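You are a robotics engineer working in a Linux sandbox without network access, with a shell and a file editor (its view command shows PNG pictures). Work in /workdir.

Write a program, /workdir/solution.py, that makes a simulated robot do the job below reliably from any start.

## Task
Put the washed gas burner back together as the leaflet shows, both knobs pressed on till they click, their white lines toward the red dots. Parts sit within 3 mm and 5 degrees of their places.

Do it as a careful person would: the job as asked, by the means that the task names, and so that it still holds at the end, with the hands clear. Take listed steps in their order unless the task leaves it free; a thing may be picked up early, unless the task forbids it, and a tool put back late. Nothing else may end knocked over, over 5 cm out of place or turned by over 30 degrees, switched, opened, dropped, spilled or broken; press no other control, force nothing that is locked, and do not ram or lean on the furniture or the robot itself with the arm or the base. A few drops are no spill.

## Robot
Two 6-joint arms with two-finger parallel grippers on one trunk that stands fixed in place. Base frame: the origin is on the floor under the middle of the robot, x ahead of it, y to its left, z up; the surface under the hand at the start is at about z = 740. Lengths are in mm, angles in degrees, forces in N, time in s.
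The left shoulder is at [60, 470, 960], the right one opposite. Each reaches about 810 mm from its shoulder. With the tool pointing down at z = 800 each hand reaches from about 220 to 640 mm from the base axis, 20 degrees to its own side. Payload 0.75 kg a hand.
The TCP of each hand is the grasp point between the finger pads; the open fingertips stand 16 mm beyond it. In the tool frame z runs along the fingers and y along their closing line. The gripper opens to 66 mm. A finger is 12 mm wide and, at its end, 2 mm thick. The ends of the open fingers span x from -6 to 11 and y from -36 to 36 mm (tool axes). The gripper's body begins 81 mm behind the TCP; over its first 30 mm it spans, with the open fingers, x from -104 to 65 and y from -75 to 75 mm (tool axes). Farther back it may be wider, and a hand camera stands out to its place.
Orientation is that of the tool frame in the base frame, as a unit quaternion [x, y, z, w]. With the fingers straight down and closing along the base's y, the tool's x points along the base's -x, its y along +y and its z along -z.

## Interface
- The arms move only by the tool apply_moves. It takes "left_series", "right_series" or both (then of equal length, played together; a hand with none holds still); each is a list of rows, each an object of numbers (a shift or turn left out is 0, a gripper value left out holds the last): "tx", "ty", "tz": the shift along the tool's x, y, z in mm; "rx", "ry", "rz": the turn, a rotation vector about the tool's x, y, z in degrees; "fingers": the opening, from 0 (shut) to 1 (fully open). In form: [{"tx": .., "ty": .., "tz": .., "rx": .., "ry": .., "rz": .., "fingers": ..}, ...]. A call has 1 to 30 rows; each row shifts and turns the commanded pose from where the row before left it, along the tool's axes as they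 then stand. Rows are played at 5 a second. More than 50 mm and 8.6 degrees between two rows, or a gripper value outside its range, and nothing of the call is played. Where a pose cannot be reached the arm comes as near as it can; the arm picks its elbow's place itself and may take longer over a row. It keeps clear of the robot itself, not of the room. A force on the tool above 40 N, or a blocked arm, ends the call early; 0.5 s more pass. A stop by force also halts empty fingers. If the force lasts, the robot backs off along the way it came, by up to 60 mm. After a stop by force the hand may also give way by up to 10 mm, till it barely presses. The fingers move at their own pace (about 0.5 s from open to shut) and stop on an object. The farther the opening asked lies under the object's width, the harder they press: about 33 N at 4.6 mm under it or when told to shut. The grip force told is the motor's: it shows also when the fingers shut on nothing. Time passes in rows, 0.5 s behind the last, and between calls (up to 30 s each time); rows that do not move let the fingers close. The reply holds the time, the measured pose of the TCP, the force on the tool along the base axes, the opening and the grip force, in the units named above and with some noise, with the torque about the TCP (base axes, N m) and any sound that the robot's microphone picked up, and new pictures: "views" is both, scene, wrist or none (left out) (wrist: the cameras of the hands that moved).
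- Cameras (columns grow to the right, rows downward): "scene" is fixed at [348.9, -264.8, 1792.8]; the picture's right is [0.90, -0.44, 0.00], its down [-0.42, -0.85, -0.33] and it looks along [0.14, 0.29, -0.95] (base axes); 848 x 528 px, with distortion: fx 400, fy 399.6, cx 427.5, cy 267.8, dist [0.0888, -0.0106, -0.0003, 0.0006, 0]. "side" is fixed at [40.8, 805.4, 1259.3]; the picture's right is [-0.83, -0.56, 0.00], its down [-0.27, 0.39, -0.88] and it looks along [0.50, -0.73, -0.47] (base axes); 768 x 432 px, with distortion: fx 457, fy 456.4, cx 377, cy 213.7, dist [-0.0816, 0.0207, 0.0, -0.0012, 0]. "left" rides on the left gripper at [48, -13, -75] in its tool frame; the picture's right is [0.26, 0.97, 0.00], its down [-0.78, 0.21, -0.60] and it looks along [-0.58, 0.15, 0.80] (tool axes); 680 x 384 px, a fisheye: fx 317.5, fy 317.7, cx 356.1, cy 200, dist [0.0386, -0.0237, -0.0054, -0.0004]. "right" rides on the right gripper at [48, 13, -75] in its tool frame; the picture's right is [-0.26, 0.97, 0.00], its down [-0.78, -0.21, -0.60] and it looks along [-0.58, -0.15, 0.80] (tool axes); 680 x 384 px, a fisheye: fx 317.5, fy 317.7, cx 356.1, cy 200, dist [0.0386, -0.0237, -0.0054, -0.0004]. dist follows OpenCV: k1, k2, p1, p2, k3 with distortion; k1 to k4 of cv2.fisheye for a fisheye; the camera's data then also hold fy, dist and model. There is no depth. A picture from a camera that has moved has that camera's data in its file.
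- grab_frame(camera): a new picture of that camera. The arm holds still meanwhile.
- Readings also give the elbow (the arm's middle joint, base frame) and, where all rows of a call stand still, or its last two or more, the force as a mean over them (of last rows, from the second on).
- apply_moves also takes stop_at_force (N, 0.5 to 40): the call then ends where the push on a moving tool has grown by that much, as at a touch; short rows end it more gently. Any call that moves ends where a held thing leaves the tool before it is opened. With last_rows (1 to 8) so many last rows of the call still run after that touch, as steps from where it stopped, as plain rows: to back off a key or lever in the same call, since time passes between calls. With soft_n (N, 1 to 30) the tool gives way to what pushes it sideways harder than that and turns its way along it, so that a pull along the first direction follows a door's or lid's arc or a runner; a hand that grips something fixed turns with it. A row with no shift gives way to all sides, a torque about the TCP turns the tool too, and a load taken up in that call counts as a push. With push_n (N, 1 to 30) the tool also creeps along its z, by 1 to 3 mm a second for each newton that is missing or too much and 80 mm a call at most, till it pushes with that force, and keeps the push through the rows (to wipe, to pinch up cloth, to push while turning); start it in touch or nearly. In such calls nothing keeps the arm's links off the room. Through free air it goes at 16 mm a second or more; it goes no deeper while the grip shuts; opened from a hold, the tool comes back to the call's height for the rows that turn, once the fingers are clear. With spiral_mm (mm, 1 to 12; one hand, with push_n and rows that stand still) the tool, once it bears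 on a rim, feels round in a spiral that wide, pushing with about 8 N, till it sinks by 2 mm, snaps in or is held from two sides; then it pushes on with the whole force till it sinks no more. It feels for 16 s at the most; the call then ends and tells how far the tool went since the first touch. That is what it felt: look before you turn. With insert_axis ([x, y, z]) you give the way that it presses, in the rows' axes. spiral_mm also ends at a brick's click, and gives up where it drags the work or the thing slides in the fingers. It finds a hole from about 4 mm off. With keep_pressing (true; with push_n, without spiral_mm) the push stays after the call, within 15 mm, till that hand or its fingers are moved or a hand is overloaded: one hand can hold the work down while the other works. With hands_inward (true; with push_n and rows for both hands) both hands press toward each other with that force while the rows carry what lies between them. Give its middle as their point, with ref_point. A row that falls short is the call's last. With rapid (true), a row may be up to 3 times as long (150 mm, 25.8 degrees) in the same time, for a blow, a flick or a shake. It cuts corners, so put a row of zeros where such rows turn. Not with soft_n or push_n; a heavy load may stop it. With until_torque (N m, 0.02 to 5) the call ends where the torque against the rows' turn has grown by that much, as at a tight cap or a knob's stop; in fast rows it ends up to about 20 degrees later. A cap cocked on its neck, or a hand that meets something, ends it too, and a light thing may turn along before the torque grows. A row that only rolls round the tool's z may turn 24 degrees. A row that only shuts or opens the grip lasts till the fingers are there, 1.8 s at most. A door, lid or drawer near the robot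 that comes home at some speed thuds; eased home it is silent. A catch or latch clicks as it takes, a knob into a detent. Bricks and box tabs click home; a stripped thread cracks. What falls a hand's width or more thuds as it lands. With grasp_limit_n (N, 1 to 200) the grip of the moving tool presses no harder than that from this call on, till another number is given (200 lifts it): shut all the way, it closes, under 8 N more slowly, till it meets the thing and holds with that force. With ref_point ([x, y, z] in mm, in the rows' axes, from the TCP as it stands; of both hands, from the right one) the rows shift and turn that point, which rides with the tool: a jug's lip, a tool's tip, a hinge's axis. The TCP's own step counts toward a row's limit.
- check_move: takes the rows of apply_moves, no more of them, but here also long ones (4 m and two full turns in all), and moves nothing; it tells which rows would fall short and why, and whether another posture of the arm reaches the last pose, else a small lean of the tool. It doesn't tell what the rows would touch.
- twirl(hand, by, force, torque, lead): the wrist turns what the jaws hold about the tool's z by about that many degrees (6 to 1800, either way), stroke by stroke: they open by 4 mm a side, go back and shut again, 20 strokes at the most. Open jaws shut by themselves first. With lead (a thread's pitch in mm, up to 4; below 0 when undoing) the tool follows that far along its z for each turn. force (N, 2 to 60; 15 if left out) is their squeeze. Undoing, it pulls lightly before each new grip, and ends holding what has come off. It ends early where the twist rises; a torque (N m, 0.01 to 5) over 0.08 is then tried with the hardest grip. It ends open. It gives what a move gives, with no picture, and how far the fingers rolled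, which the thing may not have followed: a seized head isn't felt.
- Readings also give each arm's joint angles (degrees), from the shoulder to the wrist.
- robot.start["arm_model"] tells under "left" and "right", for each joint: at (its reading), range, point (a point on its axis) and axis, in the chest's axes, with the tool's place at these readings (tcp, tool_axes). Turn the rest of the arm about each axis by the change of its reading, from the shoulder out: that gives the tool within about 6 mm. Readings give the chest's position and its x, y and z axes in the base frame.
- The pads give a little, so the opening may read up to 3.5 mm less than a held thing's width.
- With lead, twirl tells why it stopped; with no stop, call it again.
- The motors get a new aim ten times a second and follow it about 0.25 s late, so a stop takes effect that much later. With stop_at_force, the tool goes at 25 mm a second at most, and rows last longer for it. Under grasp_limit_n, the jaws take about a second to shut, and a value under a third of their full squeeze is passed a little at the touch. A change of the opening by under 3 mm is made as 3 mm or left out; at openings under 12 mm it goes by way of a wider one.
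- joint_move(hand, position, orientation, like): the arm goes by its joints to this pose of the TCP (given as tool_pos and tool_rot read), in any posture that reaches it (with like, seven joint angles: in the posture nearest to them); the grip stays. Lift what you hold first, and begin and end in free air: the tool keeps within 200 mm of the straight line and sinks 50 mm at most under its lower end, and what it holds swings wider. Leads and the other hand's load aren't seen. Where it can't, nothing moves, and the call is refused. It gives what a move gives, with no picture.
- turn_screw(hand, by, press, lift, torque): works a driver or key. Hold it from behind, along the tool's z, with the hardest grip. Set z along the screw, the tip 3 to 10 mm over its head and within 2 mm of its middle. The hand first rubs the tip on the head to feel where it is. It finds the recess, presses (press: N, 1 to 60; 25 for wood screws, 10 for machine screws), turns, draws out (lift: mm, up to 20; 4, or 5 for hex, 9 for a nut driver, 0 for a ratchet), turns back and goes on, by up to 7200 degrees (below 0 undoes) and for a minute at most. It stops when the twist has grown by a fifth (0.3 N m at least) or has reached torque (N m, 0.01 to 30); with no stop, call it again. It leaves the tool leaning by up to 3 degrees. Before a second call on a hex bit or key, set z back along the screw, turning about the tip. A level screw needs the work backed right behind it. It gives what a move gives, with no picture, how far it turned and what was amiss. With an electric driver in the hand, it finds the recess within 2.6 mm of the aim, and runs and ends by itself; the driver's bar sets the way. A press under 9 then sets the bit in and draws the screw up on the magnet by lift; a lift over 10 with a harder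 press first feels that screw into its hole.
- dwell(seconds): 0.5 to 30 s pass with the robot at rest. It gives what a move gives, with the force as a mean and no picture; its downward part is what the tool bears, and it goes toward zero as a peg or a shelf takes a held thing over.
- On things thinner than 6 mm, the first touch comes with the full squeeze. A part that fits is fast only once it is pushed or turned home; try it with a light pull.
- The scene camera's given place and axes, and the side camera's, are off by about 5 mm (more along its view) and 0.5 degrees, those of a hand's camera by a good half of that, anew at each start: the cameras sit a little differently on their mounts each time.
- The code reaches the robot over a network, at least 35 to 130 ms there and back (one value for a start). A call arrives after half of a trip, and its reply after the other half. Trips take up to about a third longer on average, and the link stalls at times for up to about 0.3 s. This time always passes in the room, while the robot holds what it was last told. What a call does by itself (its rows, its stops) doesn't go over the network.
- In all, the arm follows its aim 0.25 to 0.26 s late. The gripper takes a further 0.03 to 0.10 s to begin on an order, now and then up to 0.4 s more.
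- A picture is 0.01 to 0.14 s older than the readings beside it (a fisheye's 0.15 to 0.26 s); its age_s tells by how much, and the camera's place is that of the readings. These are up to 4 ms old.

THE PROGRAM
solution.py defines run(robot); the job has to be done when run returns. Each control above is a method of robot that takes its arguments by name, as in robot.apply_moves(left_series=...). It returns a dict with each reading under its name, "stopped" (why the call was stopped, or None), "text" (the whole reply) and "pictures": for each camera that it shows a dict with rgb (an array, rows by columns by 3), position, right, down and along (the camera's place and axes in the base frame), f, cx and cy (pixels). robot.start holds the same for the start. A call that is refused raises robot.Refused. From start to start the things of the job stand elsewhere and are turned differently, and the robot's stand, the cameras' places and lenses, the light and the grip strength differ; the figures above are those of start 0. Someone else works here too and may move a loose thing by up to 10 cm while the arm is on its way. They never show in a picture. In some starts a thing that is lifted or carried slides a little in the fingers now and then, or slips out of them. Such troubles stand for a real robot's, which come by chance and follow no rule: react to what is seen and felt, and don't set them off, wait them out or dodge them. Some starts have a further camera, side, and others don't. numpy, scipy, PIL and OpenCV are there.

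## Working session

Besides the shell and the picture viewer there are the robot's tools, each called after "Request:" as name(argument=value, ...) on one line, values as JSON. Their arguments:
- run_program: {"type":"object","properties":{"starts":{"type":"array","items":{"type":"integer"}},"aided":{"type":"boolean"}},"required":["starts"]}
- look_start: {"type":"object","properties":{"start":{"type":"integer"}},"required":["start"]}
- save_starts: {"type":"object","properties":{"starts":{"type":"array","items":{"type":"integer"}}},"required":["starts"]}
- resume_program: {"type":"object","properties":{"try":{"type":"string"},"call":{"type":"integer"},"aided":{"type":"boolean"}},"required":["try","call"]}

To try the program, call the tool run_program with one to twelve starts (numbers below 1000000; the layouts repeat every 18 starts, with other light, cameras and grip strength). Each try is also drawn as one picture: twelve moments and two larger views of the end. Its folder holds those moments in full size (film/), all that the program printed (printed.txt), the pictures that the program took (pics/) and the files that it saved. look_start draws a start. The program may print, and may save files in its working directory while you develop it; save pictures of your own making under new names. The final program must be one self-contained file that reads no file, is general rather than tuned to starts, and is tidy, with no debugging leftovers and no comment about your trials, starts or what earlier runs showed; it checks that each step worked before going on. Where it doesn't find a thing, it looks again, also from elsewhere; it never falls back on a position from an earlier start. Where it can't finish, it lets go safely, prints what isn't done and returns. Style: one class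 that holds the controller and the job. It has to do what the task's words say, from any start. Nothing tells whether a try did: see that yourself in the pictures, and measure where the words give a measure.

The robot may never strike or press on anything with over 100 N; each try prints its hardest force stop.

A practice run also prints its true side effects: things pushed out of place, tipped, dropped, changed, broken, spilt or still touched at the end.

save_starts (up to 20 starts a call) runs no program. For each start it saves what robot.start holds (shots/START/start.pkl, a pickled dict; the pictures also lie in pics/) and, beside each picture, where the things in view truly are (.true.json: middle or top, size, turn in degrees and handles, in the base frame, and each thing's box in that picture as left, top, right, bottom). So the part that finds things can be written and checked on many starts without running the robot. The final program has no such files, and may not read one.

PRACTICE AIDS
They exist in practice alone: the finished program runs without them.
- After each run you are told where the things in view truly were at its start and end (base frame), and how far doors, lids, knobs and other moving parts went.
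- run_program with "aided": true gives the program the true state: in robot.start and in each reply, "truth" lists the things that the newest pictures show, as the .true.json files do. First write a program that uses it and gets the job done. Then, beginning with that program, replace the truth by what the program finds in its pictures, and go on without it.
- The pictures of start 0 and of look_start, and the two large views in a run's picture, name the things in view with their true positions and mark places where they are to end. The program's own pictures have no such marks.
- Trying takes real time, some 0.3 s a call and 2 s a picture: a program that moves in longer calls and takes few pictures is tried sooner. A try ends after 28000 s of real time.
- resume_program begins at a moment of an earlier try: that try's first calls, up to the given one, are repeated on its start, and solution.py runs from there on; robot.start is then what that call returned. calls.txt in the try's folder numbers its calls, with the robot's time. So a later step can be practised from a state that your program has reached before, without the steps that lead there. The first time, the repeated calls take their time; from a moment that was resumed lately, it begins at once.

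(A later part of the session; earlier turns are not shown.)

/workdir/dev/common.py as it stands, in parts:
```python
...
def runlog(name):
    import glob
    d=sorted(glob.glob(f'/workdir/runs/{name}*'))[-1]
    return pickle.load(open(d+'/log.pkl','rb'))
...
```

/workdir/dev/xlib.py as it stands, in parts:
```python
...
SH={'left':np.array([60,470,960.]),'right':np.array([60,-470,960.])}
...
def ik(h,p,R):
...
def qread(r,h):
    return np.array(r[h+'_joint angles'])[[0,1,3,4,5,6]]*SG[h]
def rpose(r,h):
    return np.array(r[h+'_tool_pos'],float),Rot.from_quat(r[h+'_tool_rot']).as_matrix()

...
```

View /workdir/v/a.png

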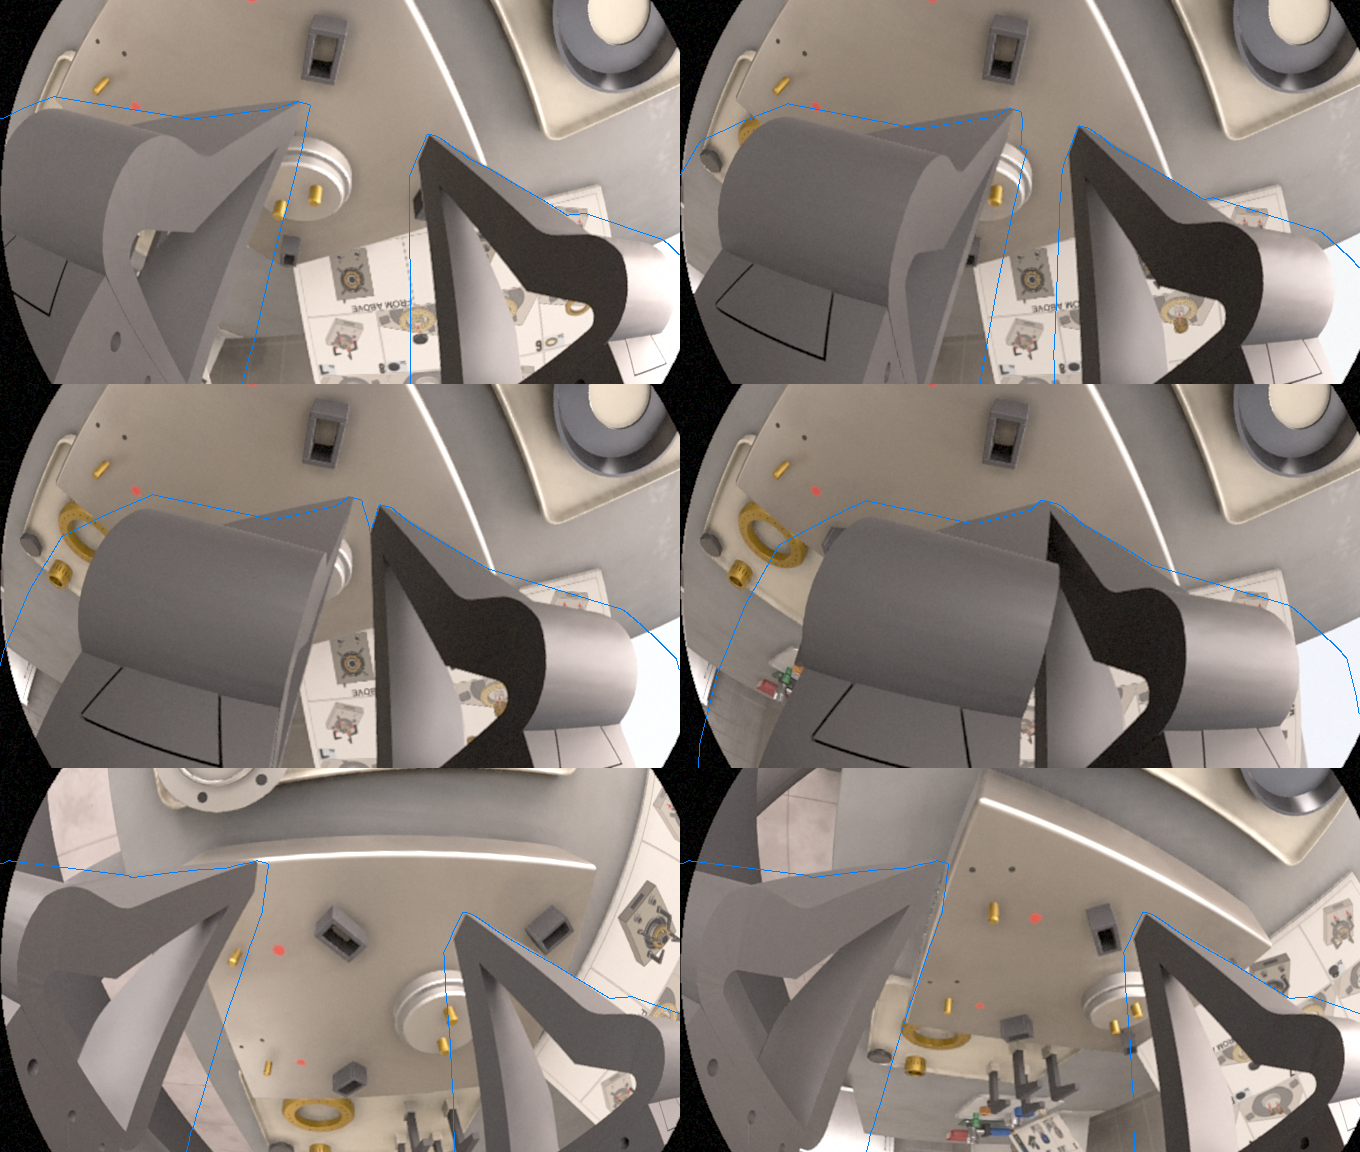

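```bash
cd /workdir/dev; python - <<'E'
from common import *
from vis import *
from xlib import *
np.set_printoptions(precision=2,suppress=True,linewidth=170,sign=' ',floatmode='fixed')
for run in ('003_start3','003_start13'):
  L=runlog(run); prev=None;n=0
  for i,(nm,k,r) in enumerate(L):
    if nm=='apply_moves' and 'cmd' in r and r['cmd'][0]=='right':
        h,p,R=r['cmd']; qc=ik(h,p,R); q=ik(h,*rpose(r,h)); qj=qread(r,h); e=np.array(r[h+'_elbow'])-SH[h]
        q1=np.degrees(np.arctan2(e[1],e[0])); q2=np.degrees(np.arctan2(np.hypot(e[0],e[1]),e[2])-np.arctan2(60,300))
        if prev is not None and (np.abs(qc-prev).max()<3 or n%3==0): print(i,len(k['right_series']),'dcmd',qc-prev,'lag',qc-q,'jr',(qj-q)[:3],'elb',np.array([q1,q2])-q[:2])
        prev=qc;n+=1
  print()
E
```

```text
114 5 dcmd [ 12.22   5.22  -7.27 -15.08  10.42   6.74] lag [-0.02  0.17  0.01  0.05  0.28  0.38] jr [-0.02  0.21 -0.31] elb [-0.10  0.03]
120 4 dcmd [ -2.95 -10.69  15.13  10.94  -7.29 -11.94] lag [-0.31 -0.98 -0.42  0.27  0.37 -0.47] jr [-0.00  0.15 -0.12] elb [ 0.00 -0.04]
126 5 dcmd [  0.15 -12.97  27.17   6.63 -32.44  -9.26] lag [-0.06 -1.01  0.25  0.29  0.10 -0.25] jr [-0.00  0.06  0.00] elb [-0.11  0.02]
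132 5 dcmd [ -2.72   1.02  12.65   6.40 -22.25  -8.25] lag [-0.13  0.10  0.64  0.06 -0.12 -0.29] jr [-0.03  0.05  0.02] elb [-0.05  0.03]
138 4 dcmd [ -6.75   7.62 -20.22   4.48  23.84  -9.08] lag [ 0.19  0.22  0.07 -0.00 -0.00  0.05] jr [-0.06  0.16 -0.11] elb [ 0.06 -0.04]
144 4 dcmd [  8.07  -7.12   6.46 -14.58  -5.83  15.96] lag [-0.11 -0.62 -0.35 -0.10  0.48 -0.04] jr [-0.01  0.17 -0.09] elb [-0.11  0.08]
150 4 dcmd [ 7.58  2.27 -0.71 -9.72 -7.03  9.29] lag [-0.10  0.58 -0.51 -0.51 -0.10  0.38] jr [ 0.04  0.21 -0.29] elb [ 0.12  0.24]
156 11 dcmd [  6.16  -7.56  14.94   2.45 -18.04  87.30] lag [ 0.38 -0.99 -0.06 -0.55  0.14  0.58] jr [ 0.01  0.18 -0.13] elb [-0.04  0.09]
159 2 dcmd [-0.17  0.26 -0.45  0.05  0.19 -0.20] lag [ 0.15  0.65 -0.47 -0.22  0.07  0.20] jr [-0.05  0.11 -0.15] elb [ 0.07  0.03]
160 2 dcmd [-0.17  0.27 -0.46  0.05  0.19 -0.20] lag [-0.00  0.65 -0.68 -0.22  0.16  0.05] jr [-0.03  0.15 -0.20] elb [ 0.04  0.06]
162 2 dcmd [-0.17  0.27 -0.46  0.05  0.19 -0.19] lag [-0.11  0.54 -0.42 -0.22  0.03  0.09] jr [ 0.03  0.16 -0.18] elb [ 0.21  0.01]
163 2 dcmd [-0.17  0.27 -0.47  0.05  0.19 -0.19] lag [-0.16  0.35 -0.08 -0.07 -0.18 -0.07] jr [-0.05  0.11  0.02] elb [ 0.08  0.09]
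164 2 dcmd [-0.17  0.27 -0.47  0.05  0.20 -0.19] lag [-0.15  0.38 -0.36 -0.07  0.06 -0.06] jr [ 0.03  0.07 -0.08] elb [ 0.03  0.09]
166 2 dcmd [ 0.17 -0.27  0.47 -0.05 -0.20  0.19] lag [ 0.02  0.10  0.14 -0.13 -0.15  0.14] jr [ 0.03  0.05 -0.06] elb [ 0.04  0.08]
167 2 dcmd [ 0.17 -0.27  0.47 -0.05 -0.19  0.19] lag [ 0.16 -0.17  0.56 -0.15 -0.29  0.19] jr [ 0.00  0.06 -0.11] elb [ 0.01  0.08]
168 2 dcmd [ 0.17 -0.27  0.46 -0.05 -0.19  0.19] lag [ 0.19 -0.34  0.35 -0.09 -0.07  0.18] jr [-0.04  0.16 -0.27] elb [-0.14  0.18]
170 2 dcmd [ 0.17 -0.27  0.46 -0.05 -0.19  0.20] lag [ 0.11 -0.71  0.39 -0.21 -0.31  0.12] jr [ 0.01  0.05  0.01] elb [-0.03  0.04]
171 2 dcmd [ 0.17 -0.26  0.45 -0.05 -0.19  0.20] lag [ 0.22 -0.86  0.42 -0.30 -0.30  0.27] jr [-0.05  0.16 -0.11] elb [-0.09  0.01]
172 2 dcmd [ 0.17 -0.26  0.45 -0.05 -0.18  0.20] lag [ 0.15 -1.08  0.21 -0.29 -0.12  0.29] jr [ 0.01  0.11 -0.17] elb [-0.07  0.04]
174 2 dcmd [-0.17  0.26 -0.45  0.05  0.18 -0.20] lag [-0.07 -0.86 -0.12 -0.10 -0.07 -0.01] jr [-0.03  0.07 -0.06] elb [-0.12 -0.00]
175 2 dcmd [ 0.16  0.28 -0.48 -0.05  0.20  0.18] lag [ 0.13 -0.51 -0.37 -0.29  0.13  0.27] jr [-0.00  0.14 -0.22] elb [-0.08  0.07]
176 2 dcmd [ 0.16  0.28 -0.48 -0.05  0.20  0.18] lag [ 0.20 -0.28 -0.11 -0.31 -0.09  0.24] jr [ 0.01  0.08 -0.08] elb [ 0.18 -0.02]
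178 2 dcmd [ 0.16  0.28 -0.49 -0.05  0.21  0.18] lag [ 0.13  0.08 -0.35 -0.33  0.05  0.34] jr [-0.02  0.15 -0.23] elb [-0.04  0.05]
179 2 dcmd [ 0.16  0.29 -0.49 -0.05  0.21  0.18] lag [ 0.16  0.27 -0.01 -0.27 -0.12  0.23] jr [-0.05  0.16 -0.09] elb [-0.06  0.08]
180 2 dcmd [ 0.16  0.29 -0.50 -0.05  0.21  0.18] lag [ 0.14  0.22  0.01 -0.27 -0.09  0.21] jr [-0.02  0.13 -0.18] elb [ 0.01  0.09]
182 2 dcmd [-0.16 -0.29  0.50  0.05 -0.21 -0.18] lag [-0.02 -0.07  0.50 -0.22 -0.29  0.04] jr [-0.02  0.12 -0.09] elb [ 0.01  0.09]
183 2 dcmd [-0.16 -0.29  0.49  0.05 -0.21 -0.18] lag [-0.15 -0.29  0.61 -0.13 -0.33 -0.03] jr [ 0.00  0.18 -0.17] elb [ 0.04  0.15]
184 2 dcmd [-0.16 -0.28  0.49  0.05 -0.21 -0.18] lag [-0.24 -0.61  0.61 -0.09 -0.27 -0.13] jr [-0.03  0.16 -0.16] elb [ 0.15 -0.02]
186 2 dcmd [-0.16 -0.28  0.48  0.05 -0.20 -0.18] lag [-0.28 -0.84  0.45 -0.02 -0.30 -0.11] jr [-0.01  0.11 -0.20] elb [-0.11  0.03]
187 2 dcmd [-0.16 -0.28  0.48  0.05 -0.20 -0.18] lag [-0.26 -1.08  0.45  0.00 -0.32 -0.14] jr [-0.03  0.15 -0.19] elb [ 0.07  0.07]
188 2 dcmd [-0.16 -0.28  0.48  0.05 -0.20 -0.18] lag [-0.35 -1.29  0.63  0.04 -0.54 -0.24] jr [-0.05  0.11 -0.08] elb [-0.04  0.03]
190 2 dcmd [ 0.16  0.28 -0.48 -0.05  0.20  0.18] lag [-0.15 -0.92  0.02 -0.09 -0.14  0.01] jr [-0.02  0.20 -0.22] elb [-0.01  0.12]
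191 2 dcmd [ 0.00 -0.13 -0.18  0.00  0.31 -0.00] lag [-0.15 -1.03 -0.14 -0.09  0.12  0.01] jr [-0.02  0.12 -0.19] elb [-0.01  0.14]
192 2 dcmd [ 0.00 -0.13 -0.18  0.00  0.31 -0.00] lag [-0.15 -1.19 -0.23 -0.07  0.12  0.00] jr [-0.02  0.09 -0.10] elb [-0.01  0.11]
194 2 dcmd [ 0.00 -0.13 -0.19  0.00  0.31 -0.00] lag [-0.18 -1.34 -0.29  0.00  0.17 -0.07] jr [-0.05  0.06 -0.06] elb [-0.08 -0.03]
195 2 dcmd [ 0.00 -0.12 -0.19  0.00  0.31 -0.00] lag [-0.13 -1.33 -0.27 -0.07  0.04  0.02] jr [ 0.00  0.10 -0.16] elb [-0.03  0.11]
196 2 dcmd [ 0.00 -0.12 -0.19  0.00  0.32 -0.00] lag [-0.14 -1.34 -0.43 -0.06  0.22  0.00] jr [-0.01  0.11 -0.13] elb [-0.04  0.03]
198 2 dcmd [ 0.00  0.12  0.19 -0.00 -0.32  0.00] lag [-0.14 -1.22 -0.16 -0.06 -0.18  0.01] jr [-0.01  0.11 -0.05] elb [-0.04  0.03]
199 2 dcmd [ 0.00  0.12  0.19 -0.00 -0.31  0.00] lag [-0.13 -1.06  0.12 -0.07 -0.61  0.02] jr [ 0.00  0.15 -0.06] elb [-0.03  0.06]
200 2 dcmd [ 0.00  0.13  0.19 -0.00 -0.31  0.00] lag [-0.14 -0.82  0.11 -0.03 -0.23 -0.01] jr [-0.01  0.16 -0.26] elb [-0.05  0.17]
202 2 dcmd [ 0.00  0.13  0.18 -0.00 -0.31  0.00] lag [-0.09 -0.78  0.35 -0.25 -0.31  0.19] jr [ 0.04  0.08 -0.10] elb [ 0.05 -0.04]
203 2 dcmd [ 0.00  0.13  0.18 -0.00 -0.31  0.00] lag [-0.15 -0.58  0.42 -0.05 -0.26 -0.07] jr [-0.02  0.15 -0.12] elb [-0.01  0.03]
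204 2 dcmd [ 0.00  0.13  0.18 -0.00 -0.31  0.00] lag [-0.11 -0.46  0.52 -0.13 -0.33  0.01] jr [ 0.02  0.13 -0.09] elb [ 0.03  0.01]
206 2 dcmd [ 0.00 -0.13 -0.18  0.00  0.31 -0.00] lag [-0.10 -0.56  0.26 -0.13  0.03  0.02] jr [ 0.03  0.17 -0.17] elb [ 0.04  0.04]
207 6 dcmd [ 0.00  0.00  0.00  0.00  0.00  0.00] lag [-0.07 -0.58  0.27 -0.32 -0.01  0.13] jr [ 0.06  0.05 -0.06] elb [ 0.06  0.02]
209 6 dcmd [ 0.00  0.00  0.00  0.00  0.00  0.00] lag [-0.11 -0.55  0.24 -0.02 -0.01  0.06] jr [ 0.02  0.07 -0.09] elb [ 0.02  0.05]
211 6 dcmd [ 0.00  0.00  0.00  0.00  0.00  0.00] lag [-0.08 -0.46  0.05 -0.26  0.19  0.10] jr [ 0.06  0.16 -0.18] elb [ 0.06  0.14]
213 6 dcmd [ 0.00  0.00  0.00  0.00  0.00  0.00] lag [-0.12 -0.49  0.15 -0.04  0.03  0.21] jr [ 0.01  0.14 -0.08] elb [ 0.01  0.11]
215 6 dcmd [ 0.00  0.00  0.00  0.00  0.00  0.00] lag [-0.09 -0.49  0.18 -0.35 -0.01  0.39] jr [ 0.05  0.13 -0.06] elb [-0.16  0.02]

114 5 dcmd [ -4.39 -17.87  21.01   8.60  -4.15 -15.21] lag [-0.01 -1.21  0.27  0.11 -0.10 -0.06] jr [-0.05  0.11 -0.05] elb [-0.22 -0.04]
120 6 dcmd [ 16.92  -2.81  14.92 -27.72 -12.48  18.72] lag [-0.09 -0.98  0.41  0.40 -0.18  0.05] jr [-0.06  0.12 -0.11] elb [ 0.02  0.13]
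126 5 dcmd [ -0.04 -12.26  25.22   7.64 -31.08 -10.37] lag [-0.19 -0.85  0.46  0.87 -0.16 -1.20] jr [ 0.03  0.16 -0.14] elb [ 0.10  0.08]
132 4 dcmd [  3.37  -1.29   1.96 -14.20  -7.08   4.37] lag [-0.01 -1.31  0.50 -0.12 -0.55 -0.09] jr [ 0.02  0.12 -0.12] elb [-0.05  0.11]
138 6 dcmd [-18.69  16.28 -25.50  16.46  24.34 -34.68] lag [ 0.19  0.62 -0.80 -0.02  0.46  0.13] jr [-0.03  0.16 -0.07] elb [-0.05  0.03]
144 4 dcmd [  8.52  -7.48   6.33 -14.78  -5.95  17.00] lag [-0.03 -0.81  0.11 -0.39  0.08  0.12] jr [ 0.01  0.04 -0.12] elb [-0.20 -0.01]
150 5 dcmd [  1.99  17.00 -40.24 -13.31  37.06  -4.08] lag [ 0.21  0.11  0.16 -0.44 -0.31 -0.25] jr [ 0.01  0.07 -0.11] elb [-0.15 -0.00]
156 10 dcmd [ 24.59  -1.21 -11.76 -28.08  -2.64 112.12] lag [ 0.03  0.49 -0.74 -0.25  0.39  0.33] jr [-0.03  0.16 -0.21] elb [ 0.08  0.15]
159 2 dcmd [-0.17  0.26 -0.45  0.05  0.19 -0.20] lag [-0.11  0.68 -0.87 -0.25  0.22 -0.05] jr [-0.01  0.14 -0.14] elb [ 0.04  0.14]
160 2 dcmd [-0.17  0.27 -0.46  0.05  0.19 -0.20] lag [-0.20  0.46 -0.66 -0.09  0.19 -0.21] jr [-0.03  0.15 -0.19] elb [ 0.03  0.11]
162 2 dcmd [-0.17  0.27 -0.46  0.05  0.19 -0.19] lag [-0.12  0.43 -0.73 -0.12  0.29 -0.11] jr [ 0.02  0.15 -0.19] elb [-0.08  0.09]
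163 2 dcmd [-0.17  0.27 -0.47  0.05  0.19 -0.19] lag [-0.22  0.41 -0.58 -0.09  0.16 -0.22] jr [-0.01  0.16 -0.18] elb [ 0.00  0.16]
164 2 dcmd [-0.17  0.27 -0.47  0.05  0.20 -0.19] lag [-0.20  0.41 -0.62  0.03  0.15 -0.26] jr [-0.02  0.10 -0.15] elb [ 0.00  0.08]
166 2 dcmd [ 0.17 -0.27  0.47 -0.05 -0.20  0.19] lag [-0.02  0.12 -0.14 -0.02 -0.04 -0.06] jr [-0.01  0.18 -0.13] elb [ 0.01  0.06]
167 2 dcmd [ 0.17 -0.27  0.47 -0.05 -0.19  0.19] lag [ 0.17 -0.19  0.39 -0.26 -0.31  0.24] jr [ 0.01  0.14 -0.07] elb [ 0.04  0.01]
168 2 dcmd [ 0.17 -0.27  0.46 -0.05 -0.19  0.19] lag [ 0.16 -0.38  0.31 -0.22 -0.30  0.06] jr [-0.07  0.21 -0.22] elb [-0.14  0.09]
170 2 dcmd [ 0.17 -0.27  0.46 -0.05 -0.19  0.20] lag [ 0.20 -0.66  0.34 -0.35 -0.26  0.16] jr [ 0.00  0.20 -0.14] elb [-0.00  0.11]
171 2 dcmd [ 0.17 -0.26  0.45 -0.05 -0.19  0.20] lag [ 0.16 -0.93  0.32 -0.19 -0.29  0.00] jr [-0.01  0.10 -0.21] elb [-0.21  0.11]
172 2 dcmd [ 0.17 -0.26  0.45 -0.05 -0.18  0.20] lag [ 0.20 -1.20  0.35 -0.39 -0.36  0.25] jr [ 0.06  0.09 -0.03] elb [ 0.08  0.09]
174 2 dcmd [-0.17  0.26 -0.45  0.05  0.18 -0.20] lag [ 0.01 -0.86 -0.21 -0.26 -0.03 -0.12] jr [ 0.04  0.17 -0.14] elb [ 0.05  0.17]
175 2 dcmd [ 0.16  0.28 -0.48 -0.05  0.20  0.18] lag [ 0.16 -0.58 -0.37 -0.27  0.21  0.08] jr [ 0.03  0.17 -0.12] elb [-0.09 -0.04]
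176 2 dcmd [ 0.16  0.28 -0.48 -0.05  0.20  0.18] lag [ 0.17 -0.35 -0.44 -0.22  0.16  0.07] jr [-0.02  0.12 -0.01] elb [-0.04  0.03]
178 2 dcmd [ 0.16  0.28 -0.49 -0.05  0.21  0.18] lag [ 0.24 -0.08 -0.41 -0.25  0.12  0.15] jr [-0.01  0.09 -0.09] elb [ 0.06 -0.11]
179 2 dcmd [ 0.16  0.29 -0.49 -0.05  0.21  0.18] lag [ 0.25  0.25 -0.52 -0.26  0.16  0.16] jr [ 0.04  0.14 -0.11] elb [-0.09 -0.06]
180 2 dcmd [ 0.16  0.29 -0.50 -0.05  0.21  0.18] lag [ 0.11  0.26 -0.27 -0.25 -0.10  0.18] jr [-0.05  0.07  0.04] elb [ 0.00  0.01]
182 2 dcmd [-0.16 -0.29  0.50  0.05 -0.21 -0.18] lag [-0.05 -0.05  0.23 -0.20 -0.29 -0.01] jr [-0.06  0.14 -0.06] elb [-0.01 -0.02]
183 2 dcmd [-0.16 -0.29  0.49  0.05 -0.21 -0.18] lag [-0.20 -0.30  0.14 -0.22 -0.32 -0.04] jr [-0.05  0.18 -0.14] elb [ 0.01  0.02]
184 2 dcmd [-0.16 -0.28  0.49  0.05 -0.21 -0.18] lag [-0.14 -0.57  0.43 -0.16 -0.50 -0.05] jr [-0.03  0.10 -0.14] elb [-0.19  0.03]
186 2 dcmd [-0.16 -0.28  0.48  0.05 -0.20 -0.18] lag [-0.18 -0.86  0.33 -0.08 -0.26 -0.13] jr [-0.01  0.08 -0.12] elb [-0.07  0.02]
187 2 dcmd [-0.16 -0.28  0.48  0.05 -0.20 -0.18] lag [-0.20 -1.08  0.18 -0.04 -0.14 -0.27] jr [-0.07  0.15 -0.16] elb [ 0.07  0.08]
188 2 dcmd [-0.16 -0.28  0.48  0.05 -0.20 -0.18] lag [-0.05 -1.24  0.27 -0.06 -0.34 -0.16] jr [ 0.04  0.17 -0.14] elb [-0.22  0.10]
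190 2 dcmd [ 0.16  0.28 -0.48 -0.05  0.20  0.18] lag [ 0.14 -0.84 -0.39 -0.19  0.08  0.09] jr [ 0.07  0.18 -0.23] elb [ 0.07  0.13]
191 2 dcmd [ 0.00 -0.13 -0.18  0.00  0.31 -0.00] lag [ 0.13 -0.97 -0.54 -0.19  0.35  0.08] jr [ 0.07  0.18 -0.29] elb [ 0.06  0.13]
192 2 dcmd [ 0.00 -0.13 -0.18  0.00  0.31 -0.00] lag [ 0.13 -1.15 -0.57 -0.23  0.21  0.09] jr [ 0.06  0.13 -0.14] elb [ 0.04 -0.10]
194 2 dcmd [ 0.00 -0.13 -0.19  0.00  0.31 -0.00] lag [ 0.09 -1.21 -0.71 -0.09  0.35 -0.01] jr [ 0.03  0.10 -0.19] elb [ 0.01 -0.03]
195 2 dcmd [ 0.00 -0.12 -0.19  0.00  0.31 -0.00] lag [ 0.10 -1.21 -0.75 -0.15  0.29  0.03] jr [ 0.04  0.12 -0.14] elb [ 0.02  0.09]
196 2 dcmd [ 0.00 -0.12 -0.19  0.00  0.32 -0.00] lag [ 0.10 -1.21 -0.58 -0.09  0.23  0.00] jr [ 0.04  0.15 -0.17] elb [-0.22  0.01]
198 2 dcmd [ 0.00  0.12  0.19 -0.00 -0.32  0.00] lag [ 0.14 -1.05 -0.38 -0.23 -0.08  0.10] jr [ 0.07  0.19 -0.27] elb [ 0.04 -0.07]
199 2 dcmd [ 0.00  0.12  0.19 -0.00 -0.31  0.00] lag [ 0.13 -0.94 -0.04 -0.17 -0.43  0.07] jr [ 0.06  0.17 -0.12] elb [ 0.03 -0.08]
200 2 dcmd [ 0.00  0.13  0.19 -0.00 -0.31  0.00] lag [ 0.11 -0.82  0.18 -0.13 -0.40  0.08] jr [ 0.04  0.06 -0.09] elb [ 0.02 -0.09]
202 2 dcmd [ 0.00  0.13  0.18 -0.00 -0.31  0.00] lag [ 0.06 -0.71  0.35 -0.08 -0.32  0.00] jr [-0.01  0.05 -0.00] elb [-0.04 -0.10]
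203 2 dcmd [ 0.00  0.13  0.18 -0.00 -0.31  0.00] lag [ 0.09 -0.48  0.15 -0.15 -0.20  0.07] jr [ 0.02  0.15 -0.18] elb [-0.01 -0.01]
204 2 dcmd [ 0.00  0.13  0.18 -0.00 -0.31  0.00] lag [ 0.10 -0.41  0.29 -0.16 -0.41  0.08] jr [ 0.03  0.09 -0.02] elb [ 0.00 -0.07]
206 2 dcmd [ 0.00 -0.13 -0.18  0.00  0.31 -0.00] lag [ 0.10 -0.51  0.07 -0.16 -0.08  0.08] jr [ 0.03  0.11  0.03] elb [ 0.00 -0.04]
207 6 dcmd [ 0.00  0.00  0.00  0.00  0.00  0.00] lag [ 0.10 -0.49  0.02 -0.15 -0.07  0.08] jr [ 0.03  0.14 -0.01] elb [ 0.00 -0.01]
209 6 dcmd [ 0.00  0.00  0.00  0.00  0.00  0.00] lag [ 0.10 -0.45 -0.02 -0.15 -0.06  0.08] jr [ 0.03  0.17 -0.05] elb [ 0.00  0.02]
211 6 dcmd [ 0.00  0.00  0.00  0.00  0.00  0.00] lag [ 0.15 -0.41 -0.10 -0.29  0.02  0.19] jr [ 0.08  0.11 -0.13] elb [ 0.05  0.06]
213 6 dcmd [ 0.00  0.00  0.00  0.00  0.00  0.00] lag [ 0.14 -0.39 -0.11 -0.29  0.02  0.18] jr [ 0.07  0.13 -0.14] elb [ 0.04  0.08]
215 6 dcmd [ 0.00  0.00  0.00  0.00  0.00  0.00] lag [ 0.14 -0.36 -0.15 -0.29  0.02  0.18] jr [ 0.07  0.17 -0.08] elb [ 0.04  0.12]
```

```bash
cd /workdir/dev; python fitparts.py head ring bowl; python - <<'E'
from common import *
from vis import *
L=runlog('004')
for i,(n,k,r) in enumerate(L):
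    t=r['text']
    if 'body' in t or 'short' in t: print(i,r.get('left_tool_pos'),r.get('right_tool_pos'),r.get('cmd',[0,0])[1],[l for l in t.split('\n') if 'body' in l or 'short' in l])
print(L[5][2]['text'][:1500])
E
df -h /workdir | tail -1
```

```text
drip bowl 7 3 rms 0.19 q 0.85 rh=35.54 t=2.41 rb=62.75 e=1.38 ri=73.00 [np.float64(0.99), np.float64(0.59), np.float64(0.98)]
burner head 7 3 rms 0.20 q 0.83 rs=32.82 zf=34.69 tf=0.61 rr=33.00 zr=41.00 rp=12.13 c=0.87 rd=41.26 dd=3.73 a=0.05 [np.float64(0.96), np.float64(0.63), np.float64(0.9)]
flame ring 7 3 rms 0.20 q 0.94 ri=33.28 rt=46.85 zc=7.69 H=12.41 [np.float64(0.94), np.float64(0.96), np.float64(0.92)]
56 [249.8, 341.8, 798.0] [328.0, -467.1, 996.4] [223.09253501 350.         800.58243268] ["left hand out of reach, approached as far as the arm can: row 8 (row 8: the arm would meet the robot's body; short by 10.0 mm and 8.0 degrees)"]
clock: 11.1
left_tool_pos: [378.6, 252.5, 998.4]
left_tool_rot: [0.695, 0.698, -0.123, 0.122]
left_contact_force: [-5.3, 2.6, -2.9]
left_moment: [0.02, -0.19, 0.05]
left_opening: 66.0
left_finger_force: 0.0
left_joint angles: [25.1, 0.3, 0.0, 103.9, 19.4, 68.3, -70.7]
left_elbow: [114.9, 443.9, 1260.0]
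right_tool_pos: [379.2, -40.9, 961.2]
right_tool_rot: [0.001, 1.0, 0.003, -0.001]
right_contact_force: [-7.2, -8.5, -1.6]
right_moment: [0.17, -0.02, 0.01]
right_opening: 66.0
right_finger_force: 0.0
right_joint angles: [53.2, 38.7, 0.0, 50.5, 0.3, 90.6, 53.3]
right_elbow: [200.0, -282.0, 1157.0]
left joints allow a turn about the tool's z of: [100.0, -240.0]
chest position: [0.1, 0.0, 959.9]
chest axes: [[1.0, 0.0, 0.0], [0.0, 1.0, 0.0], [0.0, 0.0, 1.0]]
/dev/vda        252G  1.8G   80G   3% /
```

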